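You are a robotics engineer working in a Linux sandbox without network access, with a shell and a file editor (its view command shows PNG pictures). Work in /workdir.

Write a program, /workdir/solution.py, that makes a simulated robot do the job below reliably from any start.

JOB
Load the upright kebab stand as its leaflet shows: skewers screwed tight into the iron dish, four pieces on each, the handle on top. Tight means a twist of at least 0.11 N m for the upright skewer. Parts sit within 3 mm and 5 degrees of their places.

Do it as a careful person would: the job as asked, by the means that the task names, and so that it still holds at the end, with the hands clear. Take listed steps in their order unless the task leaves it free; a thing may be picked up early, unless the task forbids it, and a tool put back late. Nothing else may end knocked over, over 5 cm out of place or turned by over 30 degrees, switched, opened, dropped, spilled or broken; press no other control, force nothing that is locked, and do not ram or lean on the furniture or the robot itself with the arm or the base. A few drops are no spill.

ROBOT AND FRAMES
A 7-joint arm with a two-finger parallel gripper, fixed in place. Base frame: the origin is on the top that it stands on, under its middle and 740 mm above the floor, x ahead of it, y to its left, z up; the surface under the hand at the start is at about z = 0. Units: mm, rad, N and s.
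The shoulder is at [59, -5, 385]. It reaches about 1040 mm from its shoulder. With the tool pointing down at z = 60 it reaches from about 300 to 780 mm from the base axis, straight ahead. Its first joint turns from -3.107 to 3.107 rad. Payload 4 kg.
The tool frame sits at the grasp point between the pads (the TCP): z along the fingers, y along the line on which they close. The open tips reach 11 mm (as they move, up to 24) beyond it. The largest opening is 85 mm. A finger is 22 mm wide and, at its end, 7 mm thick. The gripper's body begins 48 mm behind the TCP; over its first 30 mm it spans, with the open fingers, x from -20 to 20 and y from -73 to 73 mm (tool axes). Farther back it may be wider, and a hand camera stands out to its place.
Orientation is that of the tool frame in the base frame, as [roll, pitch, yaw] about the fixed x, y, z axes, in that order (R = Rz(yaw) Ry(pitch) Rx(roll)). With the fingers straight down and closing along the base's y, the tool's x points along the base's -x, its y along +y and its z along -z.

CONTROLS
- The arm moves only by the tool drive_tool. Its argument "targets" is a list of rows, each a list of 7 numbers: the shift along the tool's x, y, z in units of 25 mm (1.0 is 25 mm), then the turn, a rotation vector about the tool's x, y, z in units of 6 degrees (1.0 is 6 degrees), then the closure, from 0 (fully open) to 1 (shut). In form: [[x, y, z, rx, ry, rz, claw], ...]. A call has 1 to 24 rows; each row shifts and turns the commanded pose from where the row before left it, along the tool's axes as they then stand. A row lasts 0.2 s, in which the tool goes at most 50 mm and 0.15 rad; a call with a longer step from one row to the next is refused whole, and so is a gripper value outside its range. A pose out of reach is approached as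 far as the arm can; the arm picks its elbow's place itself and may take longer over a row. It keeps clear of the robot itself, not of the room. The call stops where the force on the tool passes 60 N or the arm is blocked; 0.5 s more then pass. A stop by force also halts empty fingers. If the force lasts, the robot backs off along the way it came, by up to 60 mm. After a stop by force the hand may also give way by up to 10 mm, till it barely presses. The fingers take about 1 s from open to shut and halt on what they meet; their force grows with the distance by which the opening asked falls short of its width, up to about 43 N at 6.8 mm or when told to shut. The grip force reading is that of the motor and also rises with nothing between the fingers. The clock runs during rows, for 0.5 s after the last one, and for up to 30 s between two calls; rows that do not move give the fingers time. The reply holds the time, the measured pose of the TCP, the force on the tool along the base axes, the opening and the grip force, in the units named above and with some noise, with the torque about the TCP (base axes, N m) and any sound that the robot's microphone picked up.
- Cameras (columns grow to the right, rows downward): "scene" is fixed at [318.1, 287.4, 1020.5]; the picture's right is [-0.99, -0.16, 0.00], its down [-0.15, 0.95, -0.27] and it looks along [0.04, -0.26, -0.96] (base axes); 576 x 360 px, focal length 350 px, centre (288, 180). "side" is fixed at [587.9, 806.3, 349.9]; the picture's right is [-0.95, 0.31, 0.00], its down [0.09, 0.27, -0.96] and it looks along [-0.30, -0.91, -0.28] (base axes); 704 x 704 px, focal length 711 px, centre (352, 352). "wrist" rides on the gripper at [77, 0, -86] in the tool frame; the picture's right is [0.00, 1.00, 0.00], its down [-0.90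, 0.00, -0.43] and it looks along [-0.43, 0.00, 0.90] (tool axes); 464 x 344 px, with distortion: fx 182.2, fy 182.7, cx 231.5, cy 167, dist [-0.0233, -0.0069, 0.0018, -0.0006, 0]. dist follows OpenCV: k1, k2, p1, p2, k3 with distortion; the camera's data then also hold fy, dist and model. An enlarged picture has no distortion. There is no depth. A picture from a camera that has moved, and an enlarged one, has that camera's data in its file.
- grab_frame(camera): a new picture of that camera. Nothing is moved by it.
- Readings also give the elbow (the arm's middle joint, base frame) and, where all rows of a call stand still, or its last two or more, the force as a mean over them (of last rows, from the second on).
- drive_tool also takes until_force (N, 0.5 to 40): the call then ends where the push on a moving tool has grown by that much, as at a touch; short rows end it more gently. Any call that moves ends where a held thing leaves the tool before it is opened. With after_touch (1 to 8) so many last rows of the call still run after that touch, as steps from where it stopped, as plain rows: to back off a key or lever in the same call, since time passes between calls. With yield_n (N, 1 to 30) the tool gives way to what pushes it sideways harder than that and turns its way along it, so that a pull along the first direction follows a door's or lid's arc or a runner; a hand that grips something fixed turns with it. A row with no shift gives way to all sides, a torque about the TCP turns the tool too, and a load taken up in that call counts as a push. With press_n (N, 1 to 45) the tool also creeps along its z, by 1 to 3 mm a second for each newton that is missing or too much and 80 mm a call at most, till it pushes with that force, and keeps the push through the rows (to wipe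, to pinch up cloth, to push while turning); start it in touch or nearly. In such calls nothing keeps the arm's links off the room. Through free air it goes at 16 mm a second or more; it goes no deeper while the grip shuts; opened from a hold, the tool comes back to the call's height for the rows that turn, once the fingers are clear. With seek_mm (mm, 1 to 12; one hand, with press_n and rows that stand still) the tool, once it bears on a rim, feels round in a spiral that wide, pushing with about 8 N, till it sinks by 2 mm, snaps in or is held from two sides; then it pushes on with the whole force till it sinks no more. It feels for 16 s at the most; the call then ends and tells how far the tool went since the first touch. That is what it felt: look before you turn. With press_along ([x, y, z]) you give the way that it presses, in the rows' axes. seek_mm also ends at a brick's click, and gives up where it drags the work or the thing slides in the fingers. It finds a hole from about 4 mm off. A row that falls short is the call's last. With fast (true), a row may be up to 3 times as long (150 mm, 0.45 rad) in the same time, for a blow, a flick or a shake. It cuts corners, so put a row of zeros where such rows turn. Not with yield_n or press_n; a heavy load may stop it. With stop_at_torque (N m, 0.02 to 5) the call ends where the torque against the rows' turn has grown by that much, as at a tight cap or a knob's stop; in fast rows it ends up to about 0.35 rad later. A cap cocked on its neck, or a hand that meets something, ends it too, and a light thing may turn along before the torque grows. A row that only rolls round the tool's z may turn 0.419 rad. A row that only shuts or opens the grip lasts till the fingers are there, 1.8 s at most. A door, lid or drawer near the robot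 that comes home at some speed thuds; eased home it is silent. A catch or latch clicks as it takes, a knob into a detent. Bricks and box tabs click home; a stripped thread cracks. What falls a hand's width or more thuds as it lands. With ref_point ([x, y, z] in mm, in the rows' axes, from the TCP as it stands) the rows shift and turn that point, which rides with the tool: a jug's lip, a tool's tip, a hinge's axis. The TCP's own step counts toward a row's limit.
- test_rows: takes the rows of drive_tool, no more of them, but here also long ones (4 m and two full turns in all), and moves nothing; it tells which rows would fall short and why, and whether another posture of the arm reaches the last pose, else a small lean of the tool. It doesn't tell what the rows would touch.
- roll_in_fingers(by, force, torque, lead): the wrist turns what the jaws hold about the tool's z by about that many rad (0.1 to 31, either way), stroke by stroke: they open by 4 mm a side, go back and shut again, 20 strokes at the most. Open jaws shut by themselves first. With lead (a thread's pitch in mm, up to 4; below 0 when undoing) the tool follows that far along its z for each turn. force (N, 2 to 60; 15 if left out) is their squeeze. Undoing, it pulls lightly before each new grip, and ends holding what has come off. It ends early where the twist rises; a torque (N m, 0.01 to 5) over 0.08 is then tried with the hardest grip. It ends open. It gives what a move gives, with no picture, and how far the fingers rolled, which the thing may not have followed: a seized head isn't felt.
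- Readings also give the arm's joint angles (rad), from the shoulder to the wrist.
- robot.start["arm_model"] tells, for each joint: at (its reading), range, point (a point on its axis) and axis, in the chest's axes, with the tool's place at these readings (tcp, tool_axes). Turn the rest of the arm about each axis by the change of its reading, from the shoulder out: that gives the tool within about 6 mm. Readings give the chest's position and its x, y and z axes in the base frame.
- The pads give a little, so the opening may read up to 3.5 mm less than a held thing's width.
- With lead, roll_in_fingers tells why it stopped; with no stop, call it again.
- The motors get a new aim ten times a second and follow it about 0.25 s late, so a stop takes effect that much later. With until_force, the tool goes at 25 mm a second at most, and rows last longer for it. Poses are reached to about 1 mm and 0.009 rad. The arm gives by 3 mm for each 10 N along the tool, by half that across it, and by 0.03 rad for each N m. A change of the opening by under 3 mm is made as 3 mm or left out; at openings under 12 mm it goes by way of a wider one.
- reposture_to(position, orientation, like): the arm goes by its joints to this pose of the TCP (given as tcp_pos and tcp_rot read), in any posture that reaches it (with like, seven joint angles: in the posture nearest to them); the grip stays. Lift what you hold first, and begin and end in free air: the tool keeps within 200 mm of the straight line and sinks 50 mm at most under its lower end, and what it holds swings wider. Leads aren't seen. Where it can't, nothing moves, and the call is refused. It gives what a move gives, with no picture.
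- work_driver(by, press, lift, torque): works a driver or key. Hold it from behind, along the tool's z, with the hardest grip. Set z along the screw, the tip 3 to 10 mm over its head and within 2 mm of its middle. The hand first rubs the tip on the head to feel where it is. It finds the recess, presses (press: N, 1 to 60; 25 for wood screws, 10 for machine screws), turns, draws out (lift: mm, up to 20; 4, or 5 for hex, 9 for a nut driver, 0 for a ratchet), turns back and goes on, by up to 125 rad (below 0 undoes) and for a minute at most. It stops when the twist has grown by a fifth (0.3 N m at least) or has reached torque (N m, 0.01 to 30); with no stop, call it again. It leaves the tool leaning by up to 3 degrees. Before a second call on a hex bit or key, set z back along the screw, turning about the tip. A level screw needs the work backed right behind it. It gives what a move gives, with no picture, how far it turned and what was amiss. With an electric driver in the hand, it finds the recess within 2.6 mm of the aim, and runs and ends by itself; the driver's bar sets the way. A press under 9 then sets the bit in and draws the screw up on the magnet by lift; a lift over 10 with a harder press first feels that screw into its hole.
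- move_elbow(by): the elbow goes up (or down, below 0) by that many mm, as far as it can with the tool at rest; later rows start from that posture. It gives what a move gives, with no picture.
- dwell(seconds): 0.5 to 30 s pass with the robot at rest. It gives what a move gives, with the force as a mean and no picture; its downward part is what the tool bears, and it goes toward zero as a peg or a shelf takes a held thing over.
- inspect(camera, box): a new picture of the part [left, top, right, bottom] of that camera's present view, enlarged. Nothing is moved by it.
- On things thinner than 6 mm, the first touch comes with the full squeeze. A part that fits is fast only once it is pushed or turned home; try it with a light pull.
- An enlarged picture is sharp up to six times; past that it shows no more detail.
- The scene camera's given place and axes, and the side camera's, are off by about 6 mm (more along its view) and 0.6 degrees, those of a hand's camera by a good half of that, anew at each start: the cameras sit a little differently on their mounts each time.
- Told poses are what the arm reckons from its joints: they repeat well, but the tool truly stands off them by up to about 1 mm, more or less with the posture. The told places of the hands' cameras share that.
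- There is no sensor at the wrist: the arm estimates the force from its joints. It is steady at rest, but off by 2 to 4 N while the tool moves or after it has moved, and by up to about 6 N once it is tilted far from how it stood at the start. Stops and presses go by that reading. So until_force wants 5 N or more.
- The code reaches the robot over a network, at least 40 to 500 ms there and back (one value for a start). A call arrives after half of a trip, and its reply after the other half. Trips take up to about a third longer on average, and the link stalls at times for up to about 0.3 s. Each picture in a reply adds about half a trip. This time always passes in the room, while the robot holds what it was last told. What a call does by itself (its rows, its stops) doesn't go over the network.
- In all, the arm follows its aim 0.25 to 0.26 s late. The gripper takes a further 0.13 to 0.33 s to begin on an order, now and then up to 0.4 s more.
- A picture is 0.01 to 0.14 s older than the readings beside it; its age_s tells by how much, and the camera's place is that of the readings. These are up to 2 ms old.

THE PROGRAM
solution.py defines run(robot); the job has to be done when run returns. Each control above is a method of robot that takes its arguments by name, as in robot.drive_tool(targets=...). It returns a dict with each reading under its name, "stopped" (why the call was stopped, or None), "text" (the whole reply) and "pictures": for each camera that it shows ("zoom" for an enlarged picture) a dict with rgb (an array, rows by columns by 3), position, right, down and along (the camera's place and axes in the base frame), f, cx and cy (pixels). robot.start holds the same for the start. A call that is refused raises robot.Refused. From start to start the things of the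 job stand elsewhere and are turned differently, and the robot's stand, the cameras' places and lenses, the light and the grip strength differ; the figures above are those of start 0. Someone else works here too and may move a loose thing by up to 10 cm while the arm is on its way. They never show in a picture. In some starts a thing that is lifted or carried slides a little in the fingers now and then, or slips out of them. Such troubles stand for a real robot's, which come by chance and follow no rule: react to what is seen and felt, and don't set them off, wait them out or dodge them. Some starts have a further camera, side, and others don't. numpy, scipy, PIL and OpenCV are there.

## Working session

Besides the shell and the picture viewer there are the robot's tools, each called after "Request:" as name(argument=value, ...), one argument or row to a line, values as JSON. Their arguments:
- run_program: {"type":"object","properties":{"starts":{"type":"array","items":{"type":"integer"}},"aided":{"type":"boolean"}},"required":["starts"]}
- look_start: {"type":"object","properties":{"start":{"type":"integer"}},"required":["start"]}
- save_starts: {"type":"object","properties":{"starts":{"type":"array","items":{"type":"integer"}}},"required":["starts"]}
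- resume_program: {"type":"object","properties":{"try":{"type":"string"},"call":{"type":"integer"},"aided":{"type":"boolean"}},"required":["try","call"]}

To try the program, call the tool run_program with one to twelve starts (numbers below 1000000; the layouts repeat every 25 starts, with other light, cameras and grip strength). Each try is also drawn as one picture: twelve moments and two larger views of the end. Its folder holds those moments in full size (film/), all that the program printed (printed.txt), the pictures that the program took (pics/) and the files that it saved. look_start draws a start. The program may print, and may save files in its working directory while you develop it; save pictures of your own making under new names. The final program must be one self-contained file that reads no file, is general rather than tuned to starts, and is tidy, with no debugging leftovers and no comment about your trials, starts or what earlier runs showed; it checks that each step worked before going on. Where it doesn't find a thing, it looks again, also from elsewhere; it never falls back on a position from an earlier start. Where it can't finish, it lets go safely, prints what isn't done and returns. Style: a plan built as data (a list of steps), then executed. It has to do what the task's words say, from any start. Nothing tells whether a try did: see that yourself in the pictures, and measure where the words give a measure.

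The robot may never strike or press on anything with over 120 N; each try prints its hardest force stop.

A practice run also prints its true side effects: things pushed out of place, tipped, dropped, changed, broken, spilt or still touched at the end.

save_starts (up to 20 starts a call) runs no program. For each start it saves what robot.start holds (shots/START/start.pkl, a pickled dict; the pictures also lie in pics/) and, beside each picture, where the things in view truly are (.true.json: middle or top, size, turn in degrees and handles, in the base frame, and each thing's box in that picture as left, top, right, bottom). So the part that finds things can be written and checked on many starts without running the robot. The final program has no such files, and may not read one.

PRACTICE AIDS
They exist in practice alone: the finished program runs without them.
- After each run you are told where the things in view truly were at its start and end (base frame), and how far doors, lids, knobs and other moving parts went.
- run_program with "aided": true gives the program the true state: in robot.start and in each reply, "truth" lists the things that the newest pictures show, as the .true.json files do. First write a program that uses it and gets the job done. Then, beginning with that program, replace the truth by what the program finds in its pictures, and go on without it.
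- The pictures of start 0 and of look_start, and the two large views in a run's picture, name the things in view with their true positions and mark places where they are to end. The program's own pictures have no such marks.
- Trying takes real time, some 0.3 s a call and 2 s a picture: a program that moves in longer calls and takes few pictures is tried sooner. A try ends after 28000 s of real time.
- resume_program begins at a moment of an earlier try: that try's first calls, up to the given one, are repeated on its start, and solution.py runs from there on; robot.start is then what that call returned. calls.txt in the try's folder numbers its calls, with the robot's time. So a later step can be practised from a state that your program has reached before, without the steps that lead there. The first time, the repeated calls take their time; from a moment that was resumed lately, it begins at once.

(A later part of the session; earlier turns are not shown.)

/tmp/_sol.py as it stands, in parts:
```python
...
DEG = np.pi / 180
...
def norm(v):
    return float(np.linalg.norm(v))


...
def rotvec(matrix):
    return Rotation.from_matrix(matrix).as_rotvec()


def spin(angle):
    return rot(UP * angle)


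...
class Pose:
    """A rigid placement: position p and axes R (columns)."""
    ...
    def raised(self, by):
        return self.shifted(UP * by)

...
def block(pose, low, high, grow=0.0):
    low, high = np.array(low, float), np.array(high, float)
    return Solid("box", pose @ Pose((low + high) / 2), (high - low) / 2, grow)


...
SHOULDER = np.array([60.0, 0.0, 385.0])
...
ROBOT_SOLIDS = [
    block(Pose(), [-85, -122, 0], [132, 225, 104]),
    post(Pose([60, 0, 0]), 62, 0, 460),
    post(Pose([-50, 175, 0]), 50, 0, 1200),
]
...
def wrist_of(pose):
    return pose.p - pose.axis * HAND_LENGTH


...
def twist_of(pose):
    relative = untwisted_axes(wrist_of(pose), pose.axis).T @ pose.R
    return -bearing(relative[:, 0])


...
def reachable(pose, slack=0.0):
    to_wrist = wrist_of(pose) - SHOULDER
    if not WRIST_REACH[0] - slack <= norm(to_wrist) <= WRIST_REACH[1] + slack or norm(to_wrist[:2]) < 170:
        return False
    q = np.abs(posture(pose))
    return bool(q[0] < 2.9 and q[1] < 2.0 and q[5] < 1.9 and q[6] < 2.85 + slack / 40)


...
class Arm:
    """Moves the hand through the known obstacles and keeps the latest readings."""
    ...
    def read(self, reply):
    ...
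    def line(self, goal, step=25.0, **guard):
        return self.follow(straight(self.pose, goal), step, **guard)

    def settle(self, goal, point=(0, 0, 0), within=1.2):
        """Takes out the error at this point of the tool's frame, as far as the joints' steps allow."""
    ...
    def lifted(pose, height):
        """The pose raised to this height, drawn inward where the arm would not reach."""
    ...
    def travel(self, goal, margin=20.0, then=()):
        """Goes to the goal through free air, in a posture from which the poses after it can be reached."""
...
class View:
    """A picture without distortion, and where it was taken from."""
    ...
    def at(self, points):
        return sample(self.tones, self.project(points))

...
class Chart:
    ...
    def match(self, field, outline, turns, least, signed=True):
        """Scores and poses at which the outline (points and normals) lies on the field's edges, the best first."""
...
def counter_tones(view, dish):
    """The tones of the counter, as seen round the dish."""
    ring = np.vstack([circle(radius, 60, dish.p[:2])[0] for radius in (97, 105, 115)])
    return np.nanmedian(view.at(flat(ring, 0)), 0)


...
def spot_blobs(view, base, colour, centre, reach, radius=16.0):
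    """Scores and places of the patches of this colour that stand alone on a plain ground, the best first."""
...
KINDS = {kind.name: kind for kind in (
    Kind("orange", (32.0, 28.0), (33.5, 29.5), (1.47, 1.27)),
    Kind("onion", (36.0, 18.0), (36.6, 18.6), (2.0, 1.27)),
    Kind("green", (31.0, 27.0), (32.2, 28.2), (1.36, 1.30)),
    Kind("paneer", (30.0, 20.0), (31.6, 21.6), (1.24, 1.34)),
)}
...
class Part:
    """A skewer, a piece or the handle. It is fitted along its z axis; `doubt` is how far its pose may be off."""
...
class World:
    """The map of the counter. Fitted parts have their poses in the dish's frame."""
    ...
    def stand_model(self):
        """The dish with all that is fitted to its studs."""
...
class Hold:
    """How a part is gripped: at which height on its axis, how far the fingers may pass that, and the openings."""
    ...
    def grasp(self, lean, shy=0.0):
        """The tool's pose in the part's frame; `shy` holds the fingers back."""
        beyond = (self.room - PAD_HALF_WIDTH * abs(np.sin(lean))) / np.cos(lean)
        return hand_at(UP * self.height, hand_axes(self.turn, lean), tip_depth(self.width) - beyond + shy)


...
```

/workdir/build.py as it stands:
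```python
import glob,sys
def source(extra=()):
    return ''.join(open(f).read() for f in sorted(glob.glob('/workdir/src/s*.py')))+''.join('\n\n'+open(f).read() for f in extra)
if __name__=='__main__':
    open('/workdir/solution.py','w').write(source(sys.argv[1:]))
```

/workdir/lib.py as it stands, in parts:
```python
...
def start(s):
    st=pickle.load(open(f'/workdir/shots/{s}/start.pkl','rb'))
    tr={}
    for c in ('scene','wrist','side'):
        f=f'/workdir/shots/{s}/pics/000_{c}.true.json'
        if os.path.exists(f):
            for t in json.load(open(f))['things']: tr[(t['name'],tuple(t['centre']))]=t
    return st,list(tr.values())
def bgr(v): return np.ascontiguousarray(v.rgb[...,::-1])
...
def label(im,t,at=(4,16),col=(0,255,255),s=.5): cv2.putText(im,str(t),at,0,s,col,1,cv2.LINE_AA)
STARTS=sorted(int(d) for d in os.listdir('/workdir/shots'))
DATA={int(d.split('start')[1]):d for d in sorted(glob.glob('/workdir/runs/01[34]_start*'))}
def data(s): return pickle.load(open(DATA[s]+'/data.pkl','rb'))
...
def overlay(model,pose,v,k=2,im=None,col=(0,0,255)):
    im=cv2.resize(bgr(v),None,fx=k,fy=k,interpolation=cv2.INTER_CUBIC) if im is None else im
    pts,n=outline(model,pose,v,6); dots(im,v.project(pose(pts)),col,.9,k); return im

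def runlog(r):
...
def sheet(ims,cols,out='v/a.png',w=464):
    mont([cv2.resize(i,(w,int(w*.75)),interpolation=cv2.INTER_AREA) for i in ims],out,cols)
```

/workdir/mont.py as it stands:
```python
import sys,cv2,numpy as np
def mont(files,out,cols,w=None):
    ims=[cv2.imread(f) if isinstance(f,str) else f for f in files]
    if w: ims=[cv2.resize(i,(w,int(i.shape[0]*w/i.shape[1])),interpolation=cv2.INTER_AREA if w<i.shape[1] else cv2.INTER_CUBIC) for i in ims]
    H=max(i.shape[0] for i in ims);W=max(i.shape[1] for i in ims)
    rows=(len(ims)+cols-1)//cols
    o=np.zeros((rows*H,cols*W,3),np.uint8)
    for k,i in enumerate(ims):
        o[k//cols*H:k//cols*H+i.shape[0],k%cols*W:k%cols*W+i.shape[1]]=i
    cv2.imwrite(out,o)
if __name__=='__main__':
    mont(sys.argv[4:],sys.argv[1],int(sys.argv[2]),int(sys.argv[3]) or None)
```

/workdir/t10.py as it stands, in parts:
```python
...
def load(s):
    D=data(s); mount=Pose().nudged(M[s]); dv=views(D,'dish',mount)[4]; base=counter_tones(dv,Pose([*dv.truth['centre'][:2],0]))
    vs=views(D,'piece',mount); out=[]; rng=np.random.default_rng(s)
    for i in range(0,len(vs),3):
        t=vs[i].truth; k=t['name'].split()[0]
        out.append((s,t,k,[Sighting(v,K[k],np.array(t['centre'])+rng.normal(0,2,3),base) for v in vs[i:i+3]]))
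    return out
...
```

```bash
cd /workdir && cat > t13.py <<'E'
from lib import *
L=runlog('021_start205')
e=[e for e in L['log'] if e['tag']=='calibrate'][0]
w=World(); w.dish=Pose(e['values'][1],spin(e['values'][2]*DEG))
ims=[overlay(w.stand_model(),w.dish,v,1) for v in e['views']]
L=runlog('021_start203')
e=[e for e in L['log'] if e['tag']=='chart'][0]
ims+=[bgr(v) for v in e['views']]
print(e['values'], L['tones'])
for v in e['views']:
    for p in ([212,407,30],[293,381,30],[418,607,18]):
        print((v.at(np.array([p])+np.array([[9,0,0],[0,9,0],[-9,0,0]]))-L['tones']).mean(0),end=' ')
    print()
    print([(round(s,2),p[:2].round().tolist()) for s,p in spot_blobs(v,L['tones'],'paneer',np.array([290,480,22.]),330)[:5]])
sheet(ims,3)
E
python t13.py
python - <<'E'
import sys; sys.path.insert(0,'/workdir')
from lib import *
for s in range(25):
    st,_=start(s); p=Pose(st['tcp_pos'],Rotation.from_euler('xyz',st['tcp_rot']).as_matrix())
    print(s,p.p,np.array(st['tcp_rot']),np.array(st['joint angles']),reachable(p),round(twist_of(p),2),round(norm(wrist_of(p)-SHOULDER)))
E
```

```text
(0.8477518507203118, array([-36.66, 297.75,   0.  ]), 8, [('or', 488, 568), ('or', 115, 557), ('or', 145, 479), ('on', 279, 593), ('on', 156, 348), ('gr', 336, 523), ('gr', 356, 600), ('gr', 177, 570)]) [5.56 0.01 0.12]
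[ 0.01 -0.01 -0.09] [ 0.02 -0.01 -0.09] [ 0.03 -0.01 -0.1 ] 
[]
[ 0.02 -0.01 -0.09] [ 0.02 -0.01 -0.09] [ 0.02 -0.01 -0.02] 
[]
[ 0.03 -0.01 -0.11] [ 0.03 -0.01 -0.1 ] [ 0.02 -0.01 -0.08] 
[]
0 [ 471.7 -239.6  334.5] [ 3.14  0.   -3.14] [-0.24  0.47  0.44  1.51 -0.21  1.2  -2.43] True -2.61 542
1 [508.2 114.3 256.1] [-3.14  0.    3.14] [-0.23  0.65 -0.76  1.66  0.5   1.04  2.45] False 2.89 497
2 [464.  205.6 283.6] [-3.14  0.   -3.14] [ 0.11  0.53 -0.54  1.66  0.3   1.04  2.4 ] True 2.67 499
3 [420.2 178.5 295.9] [-3.14  0.    3.14] [-0.01  0.42 -0.64  1.8   0.29  1.01  2.39] True 2.68 458
4 [ 370.8 -419.8  268.3] [-3.14  0.   -3.14] [-0.89  0.62  0.08  1.44 -0.05  1.08 -2.16] True -2.21 557
5 [ 257.4 -343.9  290.2] [3.14 0.   3.14] [-0.96  0.34  0.12  1.85 -0.05  0.95 -2.04] True -2.09 451
6 [  84.  -536.9  241.1] [-3.14  0.   -3.14] [-1.49  0.69  0.07  1.42 -0.05  1.04 -1.57] True -1.61 562
7 [  67.2 -525.8  280. ] [ 3.14  0.   -3.14] [-1.52  0.62  0.07  1.41 -0.04  1.12 -1.55] True -1.58 564
8 [ 544.6 -145.9  252.7] [ 3.14  0.   -3.14] [ 0.13  0.68  0.71  1.55 -0.48  1.09 -2.44] True -2.85 536
9 [ 259.2 -416.8  325.1] [ 3.14  0.   -3.14] [-1.08  0.43  0.07  1.57 -0.03  1.14 -1.98] True -2.02 525
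10 [222.  447.5 281. ] [-3.14  0.    3.13] [ 1.15  0.52 -0.11  1.59  0.07  1.03  1.85] True 1.91 519
11 [ 515.8 -171.6  332.2] [-3.14  0.    3.14] [ 0.08  0.54  0.71  1.49 -0.36  1.25 -2.47] True -2.78 551
12 [228.3 407.7 260.3] [-3.14  0.   -3.14] [ 1.1   0.48 -0.11  1.75  0.07  0.93  1.91] True 1.96 478
13 [389.  340.6 339.3] [-3.14  0.   -3.14] [ 0.74  0.45 -0.09  1.5   0.04  1.2   2.31] True 2.34 542
14 [ 315.  -426.6  326. ] [3.14 0.   3.14] [-0.98  0.51  0.08  1.45 -0.04  1.19 -2.07] True -2.11 556
15 [ 527.8 -129.3  284.8] [ 3.14  0.   -3.14] [ 0.2   0.61  0.76  1.58 -0.45  1.14 -2.48] False -2.87 529
16 [ 415.5 -368.3  330.6] [-3.14  0.   -3.14] [-0.62  0.55  0.31  1.38 -0.17  1.24 -2.2 ] True -2.34 572
17 [ 294.2 -334.2  298.7] [ 3.14  0.   -3.14] [-0.87  0.35  0.12  1.8  -0.05  0.99 -2.13] True -2.18 465
18 [ 496.3 -221.4  345.7] [ 3.14  0.   -3.14] [-0.14  0.5   0.52  1.45 -0.26  1.26 -2.45] True -2.67 559
19 [539.2  64.9 242.9] [-3.14 -0.    3.14] [-0.41  0.79 -0.94  1.6   0.69  1.12  2.44] False 3.0 513
20 [ 563.5 -142.7  313. ] [3.14 0.   3.14] [ 0.2   0.69  0.88  1.39 -0.53  1.31 -2.44] False -2.87 575
21 [ 532.3 -108.3  270.2] [3.14 0.   3.14] [ 0.25  0.63  0.76  1.6  -0.47  1.11 -2.5 ] False -2.92 522
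22 [474.9 279.7 303.5] [-3.14  0.    3.14] [ 0.38  0.57 -0.35  1.46  0.2   1.15  2.38] True 2.55 550
23 [ 494.3 -276.9  311.9] [3.14 0.   3.14] [-0.33  0.58  0.4   1.41 -0.23  1.2  -2.38] True -2.57 567
24 [543.3 -12.3 244.7] [ 3.14  0.   -3.14] [-0.6   0.81 -1.01  1.6   0.74  1.16  2.55] False -3.12 512
```

View /workdir/v/a.png

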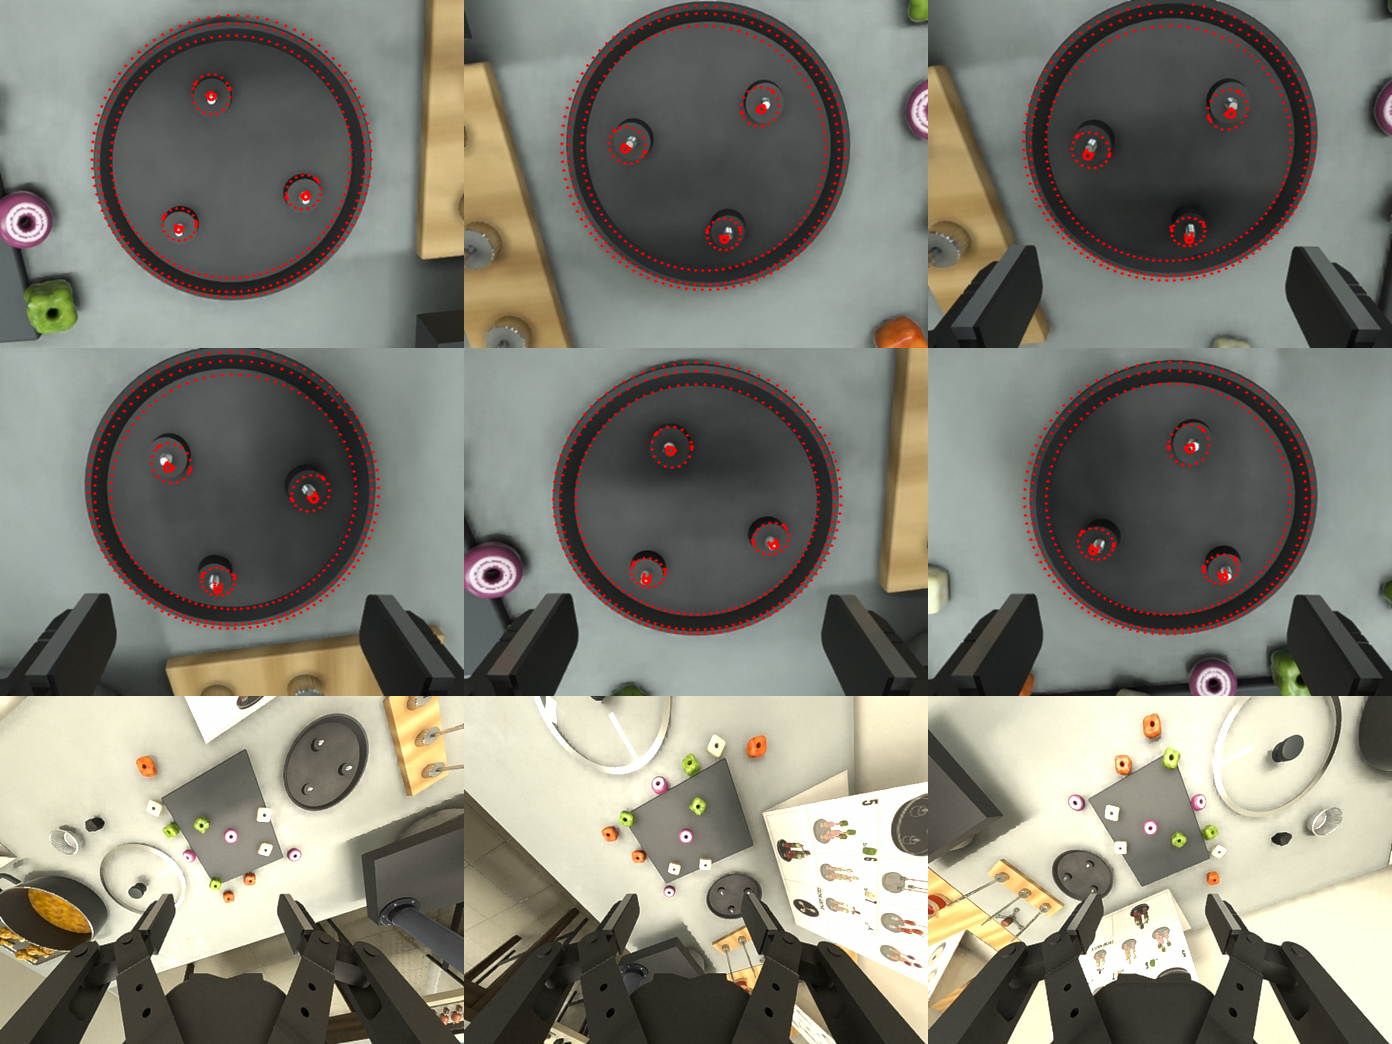

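```bash
cd /workdir && cat > t13.py <<'E'
from lib import *
L=runlog('021_start203')
ims=[]
for i,e in enumerate(L['log']):
    if e['tag']=='piece' and (e['values'][0]=='paneer' or i in range(375,440)):
        for v in e['views'][:(3 if e['values'][0]=='paneer' else 1)]:
            im=bgr(v); label(im,f"{i} {e['values'][0]} {e['values'][1]}",col=(0,0,255)); ims.append(im)
print(len(ims))
sheet(ims[:12],4,w=340)
for s in (201,203,204,205,206,208,210,211,212,213,222):
    print(s,pickle.load(open(f'runs/021_start{s}/log.pkl','rb'))['tones'],end='; ')
print()
out=[]
for s in STARTS:
    st,tr=start(s); d=[t for t in tr if 'dish' in t['name']][0]
    v=View(st['pictures']['wrist']); sc=View(st['pictures']['scene'])
    out.append((round(float(counter_tones(v,Pose(d['centre']))[0]),2),round(float(counter_tones(sc,Pose(d['centre']))[0]),2),s))
print(sorted(o for o in out if o[0]==o[0]))
E
python t13.py 2>&1 | grep -v Warn; awk '$1>=375 && $1<=440' runs/021_start203/log.txt | cut -c1-110 | grep -E "piece|take|choose"
```

```text
  return np.nanmedian(view.at(flat(ring, 0)), 0)
8
201 [ 5.26 -0.03  0.02]; 203 [5.56 0.01 0.12]; 204 [ 5.03 -0.03  0.07]; 205 None; 206 [ 5.18 -0.07 -0.01]; 208 [5.06 0.01 0.12]; 210 [5.08 0.03 0.08]; 211 [ 4.9  -0.04  0.05]; 212 [ 5.04 -0.01  0.06]; 213 [5.04 0.03 0.11]; 222 [ 5.19 -0.06 -0.01]; 
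[(4.76, 4.84, 112), (4.87, 4.69, 115), (4.93, 4.93, 12), (4.98, 4.79, 24), (4.99, 4.81, 22), (4.99, 4.84, 138), (4.99, 4.95, 119), (5.0, 4.95, 17), (5.01, 5.05, 19), (5.01, 5.22, 128), (5.03, 5.04, 126), (5.04, 4.89, 20), (5.04, 5.01, 127), (5.05, 5.11, 132), (5.06, 4.85, 1), (5.07, 5.02, 111), (5.08, 4.95, 10), (5.08, 5.04, 6), (5.09, 4.9, 15), (5.09, 4.95, 130), (5.1, 5.04, 125), (5.11, 4.92, 120), (5.11, 4.95, 122), (5.11, 5.2, 102), (5.12, 4.84, 107), (5.12, 5.03, 114), (5.13, 4.93, 131), (5.13, 4.97, 100), (5.13, 5.05, 14), (5.13, 5.05, 23), (5.14, 4.87, 133), (5.14, 4.93, 134), (5.14, 5.04, 105), (5.15, 4.95, 8), (5.16, 4.96, 117), (5.16, 5.04, 129), (5.16, 5.09, 18), (5.17, 4.87, 110), (5.17, 4.94, 2), (5.17, 4.94, 124), (5.17, 4.99, 123), (5.18, 5.03, 13), (5.19, 4.99, 21), (5.19, 5.0, 103), (5.2, 4.96, 9), (5.2, 5.06, 135), (5.2, 5.07, 4), (5.2, 5.15, 7), (5.2, 5.16, 16), (5.21, 4.91, 121), (5.21, 5.05, 113), (5.21, 5.1, 104), (5.21, 5.19, 139), (5.22, 5.14, 101), (5.23, 5.11, 106), (5.24, 4.94, 11), (5.26, 4.94, 136), (5.26, 5.13, 137), (5.29, 4.92, 0), (5.29, 5.05, 118), (5.29, 5.07, 108), (5.3, 5.05, 109), (5.37, 5.05, 5), (5.42, 5.21, 3)]
378 piece orange [1130, 1179, 1006] 0.55 0.82 [111.72 559.21  14.84] 2.12
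379 choose orange (4, 0, np.float64(44.0)) 
385 take orange 30.10 0.10 [-0.73 -0.18  0.21]
390 STEP thread the orange piece on skewer 3 721.60
392 piece orange [0] inf 0.00 None None
397 piece orange [1124, 1190, 1088] 0.41 0.80 [ 39.76 500.45  14.94] 2.12
398 choose orange (2, 0, np.float64(44.0)) 
403 take orange 31.10 2.80 [-0.42  0.21  0.01]
416 STEP thread the onion piece on skewer 1 772.80
420 piece onion [1085, 1125, 1112] 0.04 0.93 [280.49 472.09  21.37] 1.50
421 choose onion (3, 0, np.float64(48.0)) 
426 take onion 34.40 0.50 [ 0.41 -0.11 -0.76]
431 STEP thread the onion piece on skewer 1 804.80
435 piece onion [1027, 1173, 1081] 0.05 0.95 [278.54 597.47  14.51] 27.08
436 choose onion (15, -24, np.float64(48.0)) 
```

View /workdir/v/a.png

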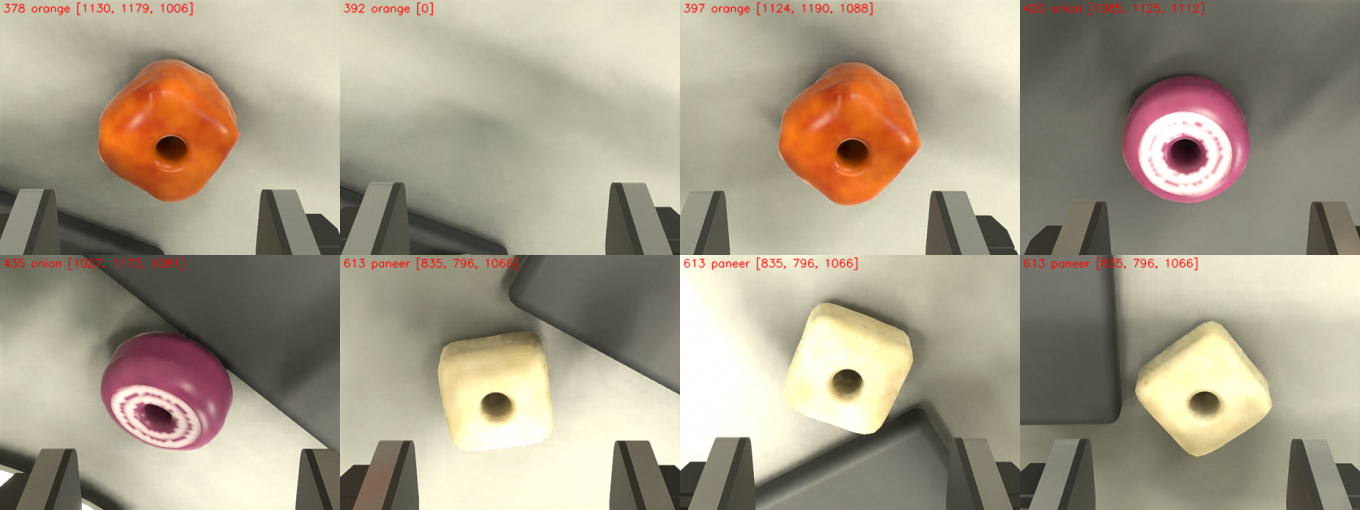

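```bash
cd /workdir && for s in 222 213; do grep -E " (STEP (stand|run|tight)|stand |stroke|stood|stud )" runs/021_start$s/log.txt | head -44 | cut -d' ' -f2- | sed 's/skewer//; s/  */ /g' | cut -c1-90 | paste - - | cut -c1-170; echo; done
```

```text
STEP stand 1 on its stud 70.30	stand 0.78 [ 0.32 -0.75 0.12] 0.08
stud [0. 0. 0.] 20.86 [ 0.9 -1.2 1.2]	stood 148.00
STEP run 1 down its thread 123.60	stand 0.85 [ 0.19 -0.27 -0.31] -0.58
stroke 304.00 0.00 [-0.25 -1.56 0.67] [ 2.5 -1.5 -0.7] [ 0.92 -0.89 -2.15]	stroke 304.00 0.00 [ 0.8 -1.5 0.51] [-1.6 0.45 0.78] [ 0.12 -0.13 -2.57]
stroke 304.00 0.00 [1.07 1.08 0.29] [ 3.46 -0.23 0.53] [ 0.11 -0.11 -2.58]	stroke 304.00 0.00 [ 0.19 -2.17 0.97] [-3.74 -0.05 1.4 ] [ 0.12 -0.13 -2.57]
stroke 72.00 0.00 [3.51 1.42 0.78] [-3.24 1.21 4.03] [ 0.12 -0.12 -2.58]	STEP tighten 1 250.20
stand 0.58 [-2.18 8.14 0.22] -6.17	stand 0.50 [-0.81 -1.04 0.06] 0.18
stand 0.49 [-0.81 -0.43 0.07] -0.89	stand 0.51 [-0.33 0.69 0.05] -1.38
STEP stand 2 on its stud 290.30	stand 0.84 [ 1.59 0.86 -0.06] 0.02
stud [0. 0. 0.] 21.42 [ 0. -1.6 1.4]	stood 252.00
STEP run 2 down its thread 335.70	stand 0.83 [-0.66 0.79 0.07] 0.28
stroke 304.00 0.00 [-0.1 -1.94 0.41] [-0.6 -2.7 0.1] [ 0.88 -0.85 -2.12]	stroke 304.00 0.00 [ 1.02 -0.36 0.4 ] [-1.4 0. 0. ] [ 1. -0.96 -2.06]
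stroke 304.00 0.00 [-0.06 -3.32 0.46] [-2.04 0.08 0.09] [ 0.23 -0.23 -2.51]	stroke 272.00 0.00 [1.36 0.83 0.98] [ 3.14 -0.33 0.18] [-0.1 0.11 -2.74]
STEP tighten 2 433.10	stand 0.61 [ 0.15 -1.02 0.34] -3.49
stand 0.53 [-0.7 0.81 0.47] -0.62	stand 0.51 [ 0.56 -0.06 0.05] -0.20
stand 0.54 [-1.45 0.51 0.03] 0.32	stand 0.57 [-2.92 -0.8 -0.28] -2.15
STEP stand 3 on its stud 478.80	stand 0.80 [-0.57 0.58 -0.93] -1.58
stud [0. 0. 0.] 20.51 [-3. -2.8 6.3]	stood 68.00
STEP run 3 down its thread 517.00	stand 0.80 [ 0.31 -0.49 0.3 ] 0.20
stroke 308.00 0.00 [-0.17 -1.25 1.63] [ 0. -0.6 1.5] [ 0.9 -0.88 -2.02]	stroke 308.00 0.00 [-0.04 -1.77 0.98] [-2.3 -1.8 0.8] [ 0.96 -0.93 -1.99]
stroke 308.00 0.00 [ 0.05 -1.88 0.47] [-0.7 0.6 1.5] [ 1.01 -0.98 -1.97]	stroke 308.00 0.00 [-0.55 -2.25 1.47] [ 0.3 -2.1 0.8] [ 0.96 -0.93 -2. ]
stroke 140.00 0.00 [ 0.57 -1.52 0.52] [ 0. -3.3 2.8] [ 0.6 -0.61 -2.21]	STEP tighten 3 603.80

STEP stand 1 on its stud 68.50	stand 0.87 [-0.71 0.9 0.08] 0.04
stud [0. 0. 0.] 21.89 [-0.3 -1.5 1.1]	stood 60.00
STEP run 1 down its thread 114.50	stand 0.87 [0.11 0.6 0.47] -0.66
stroke 308.00 0.00 [-0.86 -0.08 0.12] [-0.9 -2.4 -1.9] [ 0.38 -0.91 -1.75]	stroke 308.00 0.00 [-0.23 -0.88 -1.03] [-1.2 2.3 -0.7] [ 0.38 -0.91 -1.75]
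stroke 308.00 0.00 [-1.35 -1.6 -0.95] [-0.9 -1.1 -1.9] [ 0.38 -0.91 -1.76]	stroke 308.00 0.00 [-1.3 -1.52 -0.52] [-3.7 0.1 0.7] [ 0.39 -0.92 -1.75]
stroke 144.00 0.00 [-1.35 -0.49 -0.65] [-3.1 -0.6 -0.3] [ 0.38 -0.9 -1.76]	STEP tighten 1 188.80
stand 0.75 [-0.01 -1.49 -0.26] -0.89	stand 0.63 [-0.03 0.11 -0.08] -0.48
stand 0.63 [-0.06 0.02 0.04] -0.25	stand 0.60 [0.13 0.18 0.2 ] -0.22
stand 0.64 [ 0.23 -0.03 -0.15] -1.18	STEP stand 2 on its stud 224.80
stand 0.83 [ 0.6 0.48 -0.23] -0.32	stud [0. 0. 0.] 21.15 [ 0.2 -0.3 0.5]
stood 208.00	STEP run 2 down its thread 264.10
stand 0.91 [ 0.48 0.85 -0.02] -0.32	stroke 304.00 0.00 [-1.06 -0.82 0.22] [-1.2 -0.9 0.4] [ 0.63 -0.85 -1.76]
stroke 304.00 0.00 [-1.78 -0.41 -0.45] [-1.3 -2.1 1.1] [ 0.7 -0.92 -1.69]	stroke 308.00 0.00 [ 0.05 -3.01 -0.16] [ 0.56 -1.82 -1.13] [ 0.54 -0.75 -1.94]
stroke 308.00 0.00 [-0.79 0.36 -0.37] [-1.4 -2.3 0.6] [ 0.81 -0.98 -1.69]	STEP tighten 2 345.10
stand 0.72 [-1.58 -0.52 -0.58] -0.18	stand 0.60 [0.18 0.19 0.11] -0.92
stand 0.61 [ 0.44 -0.08 0.03] -0.55	stand 0.61 [ 0.19 -0.22 -0. ] -0.10
stand 0.64 [-0.63 0.56 -0.23] -1.85	STEP stand 3 on its stud 382.20
stand 0.86 [-0.93 -1.3 0.28] -1.84	stud [0. 0. 0.] 21.55 [-1.2 -0.7 -0.5]
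stood 124.00	STEP run 3 down its thread 419.30
stand 0.88 [ 0.82 -0.4 0.29] -0.07	stroke 304.00 0.00 [-0.78 -0.76 0.23] [-0.2 -1.4 -1.2] [ 0.51 -0.75 -1.86]
stroke 304.00 0.00 [-0.53 -0.31 -0.26] [-0.6 -1.1 -0.3] [ 0.58 -0.82 -1.8 ]	stroke 308.00 0.00 [-0.15 -1.11 0.9 ] [ 0.4 -2.6 -0.9] [ 0.69 -0.91 -1.78]
stroke 304.00 0.00 [-0.5 -0.44 1.09] [-0.6 -1.1 -0.1] [ 0.81 -0.99 -1.61]	stroke 92.00 0.00 [-1.2 -1.73 -0.84] [-0.9 -1.6 0.1] [ 0.73 -0.93 -1.68]
```

```bash
cd /workdir
cat > ex/grips.py <<'E'
def run(robot):
    world = World(); arm = Arm(robot, lambda: ROBOT_SOLIDS + [block(Pose(), [-2000, -2000, -100], [2000, 2000, 0])])
    out = open('log.txt', 'w')
    def P(*a): print(*a, file=out, flush=True)
    st = robot.start
    P(st['tcp_pos'], st['elbow'], st['joint angles'], st['pictures']['scene']['position'])
    truth = st['truth']
    r = robot.drive_tool(targets=[[0, 0, -1, 0, 0, 0, 0]] * 4); arm.read(r); P(r['stopped'], r['tcp_pos'], r['elbow'], r['joint angles'])
    def grip(o):
        arm.closure = 1 - o / 85
        a = robot.drive_tool(targets=[[0, 0, 0, 0, 0, 0, arm.closure]]); b = robot.dwell(seconds=0.8); arm.read(b)
        return f"{o:.1f}->{a['width']}/{a['grasp_force']}{'!' if a['stopped'] else ''} {b['width']}/{b['grasp_force']}"
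    for name, kind in KINDS.items():
        things = [t for t in truth if name in t['name'] and min(abs(t['centre'][2] - kind.height / 2 - f) for f in (0, 12)) < 0.6 and norm(t['centre'][:2]) > 230]
        for n, t in enumerate(things):
            part = Part(name, Pose(t['centre'], spin(t['yaw'] * DEG)))
            level = (3.5, 5.5, kind.width)[n]
            first_ = True
            on_slate = t['centre'][2] > kind.height / 2 + 6
            for turn, shy in ([(0, 0), (0, 5), (0, 8), (0, 11), (90, 0)] + ([(10, 0), (20, 0), (30, 0), (45, 0)] if name == 'onion' else [])):
                hold = Hold(part, turn * DEG)
                pose = part.pose @ hold.grasp(0, shy)
                if abs(twist_of(pose)) > 1.6: pose = pose @ Pose(R=spin(np.pi))
                grip(hold.open)
                if norm(rotvec(arm.pose.R.T @ pose.R)) > 0.1 or first_:
                    arm.line(arm.lifted(arm.pose, 70)); arm.travel(pose.raised(40))
                first_ = False
                if arm.line(pose, 5, until_force=8): P('touch'); continue
                arm.settle(pose, within=0.6)
                a = grip(kind.width - 2); grip(hold.open); b = grip(kind.width - 3.5)
                P(name, t['centre'], turn, shy, '|', a, '|', b)
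            grip(hold.open); P(name, t['centre'], 'LEVEL', grip(kind.width - level)); grip(hold.open)
            arm.line(arm.lifted(arm.pose, 200))
E
python build.py ex/grips.py; python - <<'E'
import sys; sys.path.insert(0,'/workdir')
from lib import *
print(start(0)[1][1])
E
```

```text
{'name': 'orange tikka cube', 'centre': [520.0, 161.0, 26.0], 'size': [32.0, 32.0, 28.0], 'yaw': -168.0, 'tilt': 0, 'foot_top_z': [12.0, 40.0], 'box': [196, 463, 235, 501]}
```

Request:
run_program(
  starts=[206,212],
  aided=true,
)

```text
start 206: the program ran to its end; ended at 1054 s after 722 calls; force stops 0; side effects: none; picture: runs/022_start206/film.png
truly, at the start (base frame, mm): iron drip dish middle [362.0, -543.0, 14.0], turned 179.0 degrees; orange tikka cube middle [244.0, -194.0, 26.0], turned 158.0 degrees; orange tikka cube middle [236.0, -487.0, 14.0], turned 157.0 degrees; orange tikka cube middle [141.0, -235.0, 17.0], turned 53.0 degrees; onion chunk middle [437.0, -136.0, 9.0], turned 142.0 degrees; onion chunk middle [138.0, -440.0, 9.0], turned -178.0 degrees; onion chunk middle [108.0, -359.0, 9.0], turned 130.0 degrees; green tikka cube middle [451.0, -263.0, 14.0], turned 131.0 degrees; green tikka cube middle [275.0, -304.0, 26.0], turned 172.0 degrees; green tikka cube middle [115.0, -298.0, 14.0], turned -47.0 degrees; paneer cube middle [443.0, -202.0, 14.0], turned 81.0 degrees; paneer cube middle [453.0, -421.0, 10.0], turned -146.0 degrees; paneer cube middle [336.0, -402.0, 10.0], turned 42.0 degrees; three-armed handle middle [118.0, -794.0, 16.0], turned -43.0 degrees; upright skewer middle [238.0, -689.0, 80.0], turned -89.0 degrees; upright skewer middle [308.0, -687.0, 80.0], turned -89.0 degrees
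truly, at the end (base frame, mm): iron drip dish middle [362.0, -543.0, 14.0], turned 179.0 degrees; orange tikka cube middle [256.0, -198.0, 26.0], turned 158.0 degrees; orange tikka cube middle [235.0, -486.0, 14.0], turned 157.0 degrees; orange tikka cube middle [142.0, -235.0, 14.0], turned 53.0 degrees; onion chunk middle [437.0, -136.0, 9.0], turned 139.0 degrees; onion chunk middle [137.0, -439.0, 9.0], turned -180.0 degrees; onion chunk middle [106.0, -358.0, 9.0], turned 129.0 degrees; green tikka cube middle [461.0, -262.0, 14.0], turned 140.0 degrees; green tikka cube middle [280.0, -310.0, 26.0], turned 172.0 degrees; green tikka cube middle [115.0, -297.0, 14.0], turned -47.0 degrees; paneer cube middle [454.0, -201.0, 14.0], turned 90.0 degrees; paneer cube middle [451.0, -422.0, 10.0], turned -146.0 degrees; paneer cube middle [337.0, -406.0, 10.0], turned 42.0 degrees; three-armed handle middle [118.0, -794.0, 16.0], turned -43.0 degrees; upright skewer middle [238.0, -689.0, 80.0], turned -89.0 degrees; upright skewer middle [308.0, -687.0, 80.0], turned -89.0 degrees

start 212: the program ran to its end; ended at 1206 s after 863 calls; force stops 0; side effects: tikka green broken; tikka paneer broken; picture: runs/022_start212/film.png
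truly, at the start (base frame, mm): iron drip dish middle [313.0, 227.0, 14.0], turned -2.0 degrees; orange tikka cube middle [444.0, 238.0, 14.0], turned 152.0 degrees; orange tikka cube middle [482.0, 472.0, 14.0], turned 34.0 degrees; orange tikka cube middle [350.0, 466.0, 26.0], turned -157.0 degrees; onion chunk middle [187.0, 602.0, 9.0], turned -81.0 degrees; onion chunk middle [182.0, 344.0, 9.0], turned 65.0 degrees; onion chunk middle [341.0, 578.0, 21.0], turned 175.0 degrees; green tikka cube middle [428.0, 544.0, 26.0], turned -13.0 degrees; green tikka cube middle [414.0, 370.0, 26.0], turned 16.0 degrees; green tikka cube middle [266.0, 611.0, 14.0], turned -72.0 degrees; paneer cube middle [123.0, 569.0, 10.0], turned 64.0 degrees; paneer cube middle [294.0, 470.0, 22.0], turned -90.0 degrees; paneer cube middle [441.0, 293.0, 10.0], turned 34.0 degrees; three-armed handle middle [235.0, -65.0, 16.0], turned 140.0 degrees; upright skewer middle [232.0, 59.0, 80.0], turned -83.0 degrees; upright skewer middle [302.0, 67.0, 80.0], turned -83.0 degrees
truly, at the end (base frame, mm): iron drip dish middle [313.0, 227.0, 14.0], turned -2.0 degrees; orange tikka cube middle [444.0, 238.0, 14.0], turned 152.0 degrees; orange tikka cube middle [482.0, 472.0, 14.0], turned 34.0 degrees; orange tikka cube middle [339.0, 405.0, 26.0], turned -156.0 degrees; onion chunk middle [187.0, 604.0, 9.0], turned -79.0 degrees; onion chunk middle [182.0, 344.0, 9.0], turned 65.0 degrees; onion chunk middle [342.0, 575.0, 21.0], turned 174.0 degrees; green tikka cube middle [428.0, 540.0, 26.0], turned -13.0 degrees; green tikka cube middle [415.0, 367.0, 26.0], turned 15.0 degrees; green tikka cube middle [266.0, 611.0, 14.0], turned -72.0 degrees; paneer cube middle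 [123.0, 570.0, 10.0], turned 64.0 degrees; paneer cube middle [294.0, 470.0, 22.0], turned -90.0 degrees; paneer cube middle [441.0, 294.0, 10.0], turned 34.0 degrees; three-armed handle middle [235.0, -65.0, 16.0], turned 140.0 degrees; upright skewer middle [232.0, 59.0, 80.0], turned -83.0 degrees; upright skewer middle [302.0, 67.0, 80.0], turned -83.0 degrees
```

```bash
cd /workdir && python - <<'E'
import re
for s in (206,212):
    last=None
    for l in open(f'runs/022_start{s}/log.txt'):
        l=l.strip()
        m=re.match(r'(\w+) (\[.*?\]) (\d+) (\d+) \| \S+->(\S+) (\S+) \| \S+->(\S+) (\S+)',l)
        if m:
            if m[2]!=last: print(); print(m[1],end=' '); last=m[2]
            print(f"t{m[3]}s{m[4]}:{m[6]}{'!' if '!' in m[5] else ''},{m[8]}{'!' if '!' in m[7] else ''}",end=' ')
        elif 'LEVEL' in l: print(l[l.index('LEVEL'):],end='')
        else: print(l,end=' ; ')
    print()
E
```

```text
[24.1, -450.0, 307.2] [49.0, -175.2, 766.9] [-1.606, 0.428, 0.07, 1.644, -0.033, 1.07, -1.454] [  47.2 -630.4 1079. ] ; None [24.4, -449.6, 407.2] [53.1, -142.1, 780.9] [-1.583, 0.344, 0.103, 1.433, -0.035, 1.365, -1.452] ; 
orange t0s0:31.1/4.6,30.8/7.8 t0s5:31.1/3.6,30.8/8.4 t0s8:31.1/4.6,30.8/8.4 t0s11:31.1/4.7,30.8/9.2 t90s0:31.6/2.7,30.8/9.2 LEVEL 28.5->30.8/8.7 30.8/8.8
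orange t0s0:31.1/4.7,30.8/8.8 t0s5:31.1/3.7,30.8/8.3 t0s8:31.1/5.1!,30.8/9.1 t0s11:30.5/4.1,30.8/8.5 t90s0:34.4/0.9,30.8/8.2 LEVEL 26.5->30.5/17.3 30.5/17.5touch ; 
onion t0s5:35.6/4.4,35.3/8.3 t0s8:34.7/0.0,33.3/1.5 t0s11:33.9/0.2,32.8/0.1 t90s0:35.6/3.6,35.3/8.3 touch ; t20s0:35.6/5.1,35.3/9.0 t30s0:35.3/2.2!,34.7/5.3 t45s0:35.6/3.4,34.7/8.9 LEVEL 32.5->34.7/8.5 34.7/8.4
onion t0s0:35.6/4.6,35.3/9.4 t0s5:35.6/3.6,35.3/8.7 t0s8:33.9/0.2!,32.8/0.1 t0s11:33.9/0.0,32.8/0.1 t90s0:35.6/3.8,35.3/8.6 t10s0:34.7/2.7!,34.4/9.7 t20s0:35.6/3.3,35.3/8.4 t30s0:35.3/2.1,34.4/8.9 t45s0:35.6/3.4,35.3/8.7 LEVEL 30.5->34.4/16.9 34.4/17.1
onion t0s0:35.6/4.3,35.3/9.0 t0s5:35.6/4.7,35.3/8.4 t0s8:34.7/0.5,31.9/2.1 t0s11:34.4/0.0,32.5/0.0 t90s0:35.3/5.2,34.7/9.9 t10s0:35.3/1.3,34.4/9.2 t20s0:35.6/3.6,35.3/8.7 t30s0:42.0/0.7!,34.7/7.0 t45s0:35.6/4.3!,35.3/8.7 LEVEL 0.0->33.9/31.8 33.9/31.2touch ; 
green t0s5:30.5/3.7,29.7/9.1 touch ; t0s11:29.7/3.0!,29.7/5.2 touch ; LEVEL 27.5->29.7/8.4 29.7/8.9
green t0s0:34.7/1.2,29.1/4.8 t0s5:29.7/1.8,29.1/4.6 t0s8:29.7/1.4,29.1/4.6 t0s11:29.7/2.4,29.1/6.7 t90s0:30.0/3.5,29.7/8.8 LEVEL 25.5->29.1/14.8 29.1/14.9
green t0s0:30.0/3.8,29.7/9.2 t0s5:30.0/5.0!,29.7/9.6 t0s8:30.5/3.0,29.7/8.9 t0s11:30.0/3.3,29.1/7.2 t90s0:30.5/3.7,29.7/9.5 LEVEL 0.0->27.2/31.3 27.2/31.7
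paneer t0s0:28.8/3.6,28.3/5.4 t0s5:29.7/0.5,28.0/6.3 t0s8:28.3/1.9,28.0/5.2 t0s11:28.0/0.1,27.2/0.5 t90s0:28.8/2.3,28.0/7.2 LEVEL 26.5->28.0/6.7 28.0/6.7touch ; 
paneer t0s5:29.1/5.5,28.8/9.7 touch ; t0s11:28.3/1.0,27.2/1.3 touch ; LEVEL 24.5->28.0/17.7 28.0/18.1
[89.4, 450.8, 345.5] [85.0, 160.0, 773.0] [1.449, 0.396, -0.079, 1.562, 0.031, 1.185, 1.609] [ 488.8  322.6 1041.8] ; stopped in row 1: the arm was blocked (arm near the robot's body); the commanded pose is now the measured one [89.0, 450.8, 345.5] [85.0, 160.0, 773.0] [1.449, 0.396, -0.079, 1.564, 0.031, 1.185, 1.609] ; 
orange t0s0:31.2/3.8,30.7/8.0 t0s5:31.7/2.9,31.2/6.0 t0s8:31.2/4.3,31.2/5.6 t0s11:31.2/5.0,31.2/6.0 t90s0:31.2/4.0,31.2/6.2 LEVEL 28.5->30.7/7.0 30.7/6.4
orange t0s0:31.2/4.7,31.2/6.5 t0s5:31.2/4.3,31.2/5.8 t0s8:31.2/4.2,30.7/8.4 t0s11:31.2/4.4,30.7/6.2 t90s0:31.2/4.6,31.2/5.7 LEVEL 26.5->30.5/13.3 30.5/13.1
orange t0s0:30.0/0.1,28.8/0.1 t0s5:30.0/0.0,28.8/0.1 t0s8:30.0/0.2,28.8/0.1 t0s11:30.0/0.1,28.8/0.0 t90s0:30.0/0.0,28.8/0.0 LEVEL 0.0->0.0/28.9 0.0/29.1
onion t0s0:35.5/8.0,35.3/7.0 t0s5:35.5/4.0,35.3/8.5 t0s8:34.8/0.8,33.1/1.1 t0s11:34.1/0.0,33.1/0.0 touch ; touch ; touch ; touch ; touch ; LEVEL 32.5->32.9/1.0 32.9/2.5
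onion t0s0:35.5/3.8,35.3/8.3 t0s5:35.5/4.7,35.3/9.0 t0s8:34.3/0.4,32.9/0.2 t0s11:33.6/0.0,32.9/0.0 touch ; t10s0:34.8/3.4,34.8/5.7 t20s0:35.5/4.3!,35.3/5.8 t30s0:35.3/3.6,34.8/6.0 t45s0:35.5/4.5,35.3/8.9 LEVEL 30.5->34.8/13.6 34.8/12.7
onion t0s0:35.5/4.3,35.3/9.2 t0s5:35.3/4.9,35.3/6.3 t0s8:34.1/0.9,33.1/2.6 t0s11:34.1/0.1,32.9/0.0 t90s0:35.5/4.6,35.3/8.6 t10s0:35.3/1.6,34.3/9.0 t20s0:35.5/4.5,35.3/8.1 t30s0:35.3/2.9!,34.8/6.0 t45s0:35.5/5.0,35.3/8.7 LEVEL 0.0->33.6/36.6 33.6/36.2
green t0s0:30.0/4.5,30.0/5.9 t0s5:29.5/0.9!,28.8/3.4 t0s8:29.5/0.1,28.8/3.7 t0s11:29.5/0.0,28.8/3.9 t90s0:29.3/0.5,28.8/3.7 LEVEL 27.5->28.8/3.0 28.8/3.7
green t0s0:29.3/0.1,28.1/2.1 t0s5:28.8/0.0,28.3/0.5 t0s8:29.3/0.0,27.6/1.9 t0s11:28.8/0.1,28.1/1.4 t90s0:30.5/3.5,30.0/5.7 LEVEL 25.5->29.3/13.0 29.3/13.4
green t0s0:30.0/4.3,30.0/6.4 t0s5:29.3/1.5!,28.8/4.5 t0s8:29.5/0.4,28.8/3.9 t0s11:29.3/1.3,28.8/3.0! touch ; LEVEL 0.0->24.7/35.6 24.5/36.4
paneer t0s0:29.3/3.1,28.8/8.3 t0s5:28.3/2.0!,27.6/3.8 t0s8:28.3/0.0,27.6/4.2 t0s11:28.3/0.0,26.4/0.1 t90s0:28.3/1.3,27.6/4.2 LEVEL 26.5->27.6/3.3 27.6/3.8
paneer t0s0:28.3/0.1,28.1/3.9 t0s5:28.3/1.8,27.6/5.0 t0s8:28.3/1.6,27.6/5.4 t0s11:27.6/0.3,26.9/0.5 t90s0:29.3/4.5,28.8/5.9 LEVEL 24.5->28.3/13.6 28.3/13.8
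paneer t0s0:29.3/4.5,28.8/5.2 t0s5:29.3/4.1,28.8/6.4 t0s8:29.3/4.5,28.8/5.8 t0s11:28.1/0.7,25.7/1.7 t90s0:29.3/3.0,28.8/8.2 LEVEL 0.0->23.3/35.5 22.8/36.2
```

```bash
cd /workdir
python - <<'E'
import sys; sys.path.insert(0,'/workdir')
from lib import *
for s in (5,105,130,6,106,131,3,103,128): print(s,[t['centre'] for t in start(s)[1] if 'dish' in t['name']],end='; ')
print()
D=data(110); print(sorted(DATA), {e['tag'] for e in D['log']}, D.keys())
E
```

```text
5 [[220.0, -212.0, 14.0]]; 105 [[220.0, -212.0, 14.0]]; 130 [[220.0, -212.0, 14.0]]; 6 [[362.0, -543.0, 14.0]]; 106 [[362.0, -543.0, 14.0]]; 131 [[362.0, -543.0, 14.0]]; 3 [[325.0, 232.0, 14.0]]; 103 [[325.0, 232.0, 14.0]]; 128 [[325.0, 232.0, 14.0]]; 
[0, 1, 3, 7, 9, 16, 102, 110, 122] {'near', 'vantage', 'piece', 'fingers', 'nut', 'dish', 'scene', 'tip', 'skewer', 'handle'} dict_keys(['log', 'truth', 'leaflet', 'start'])
```

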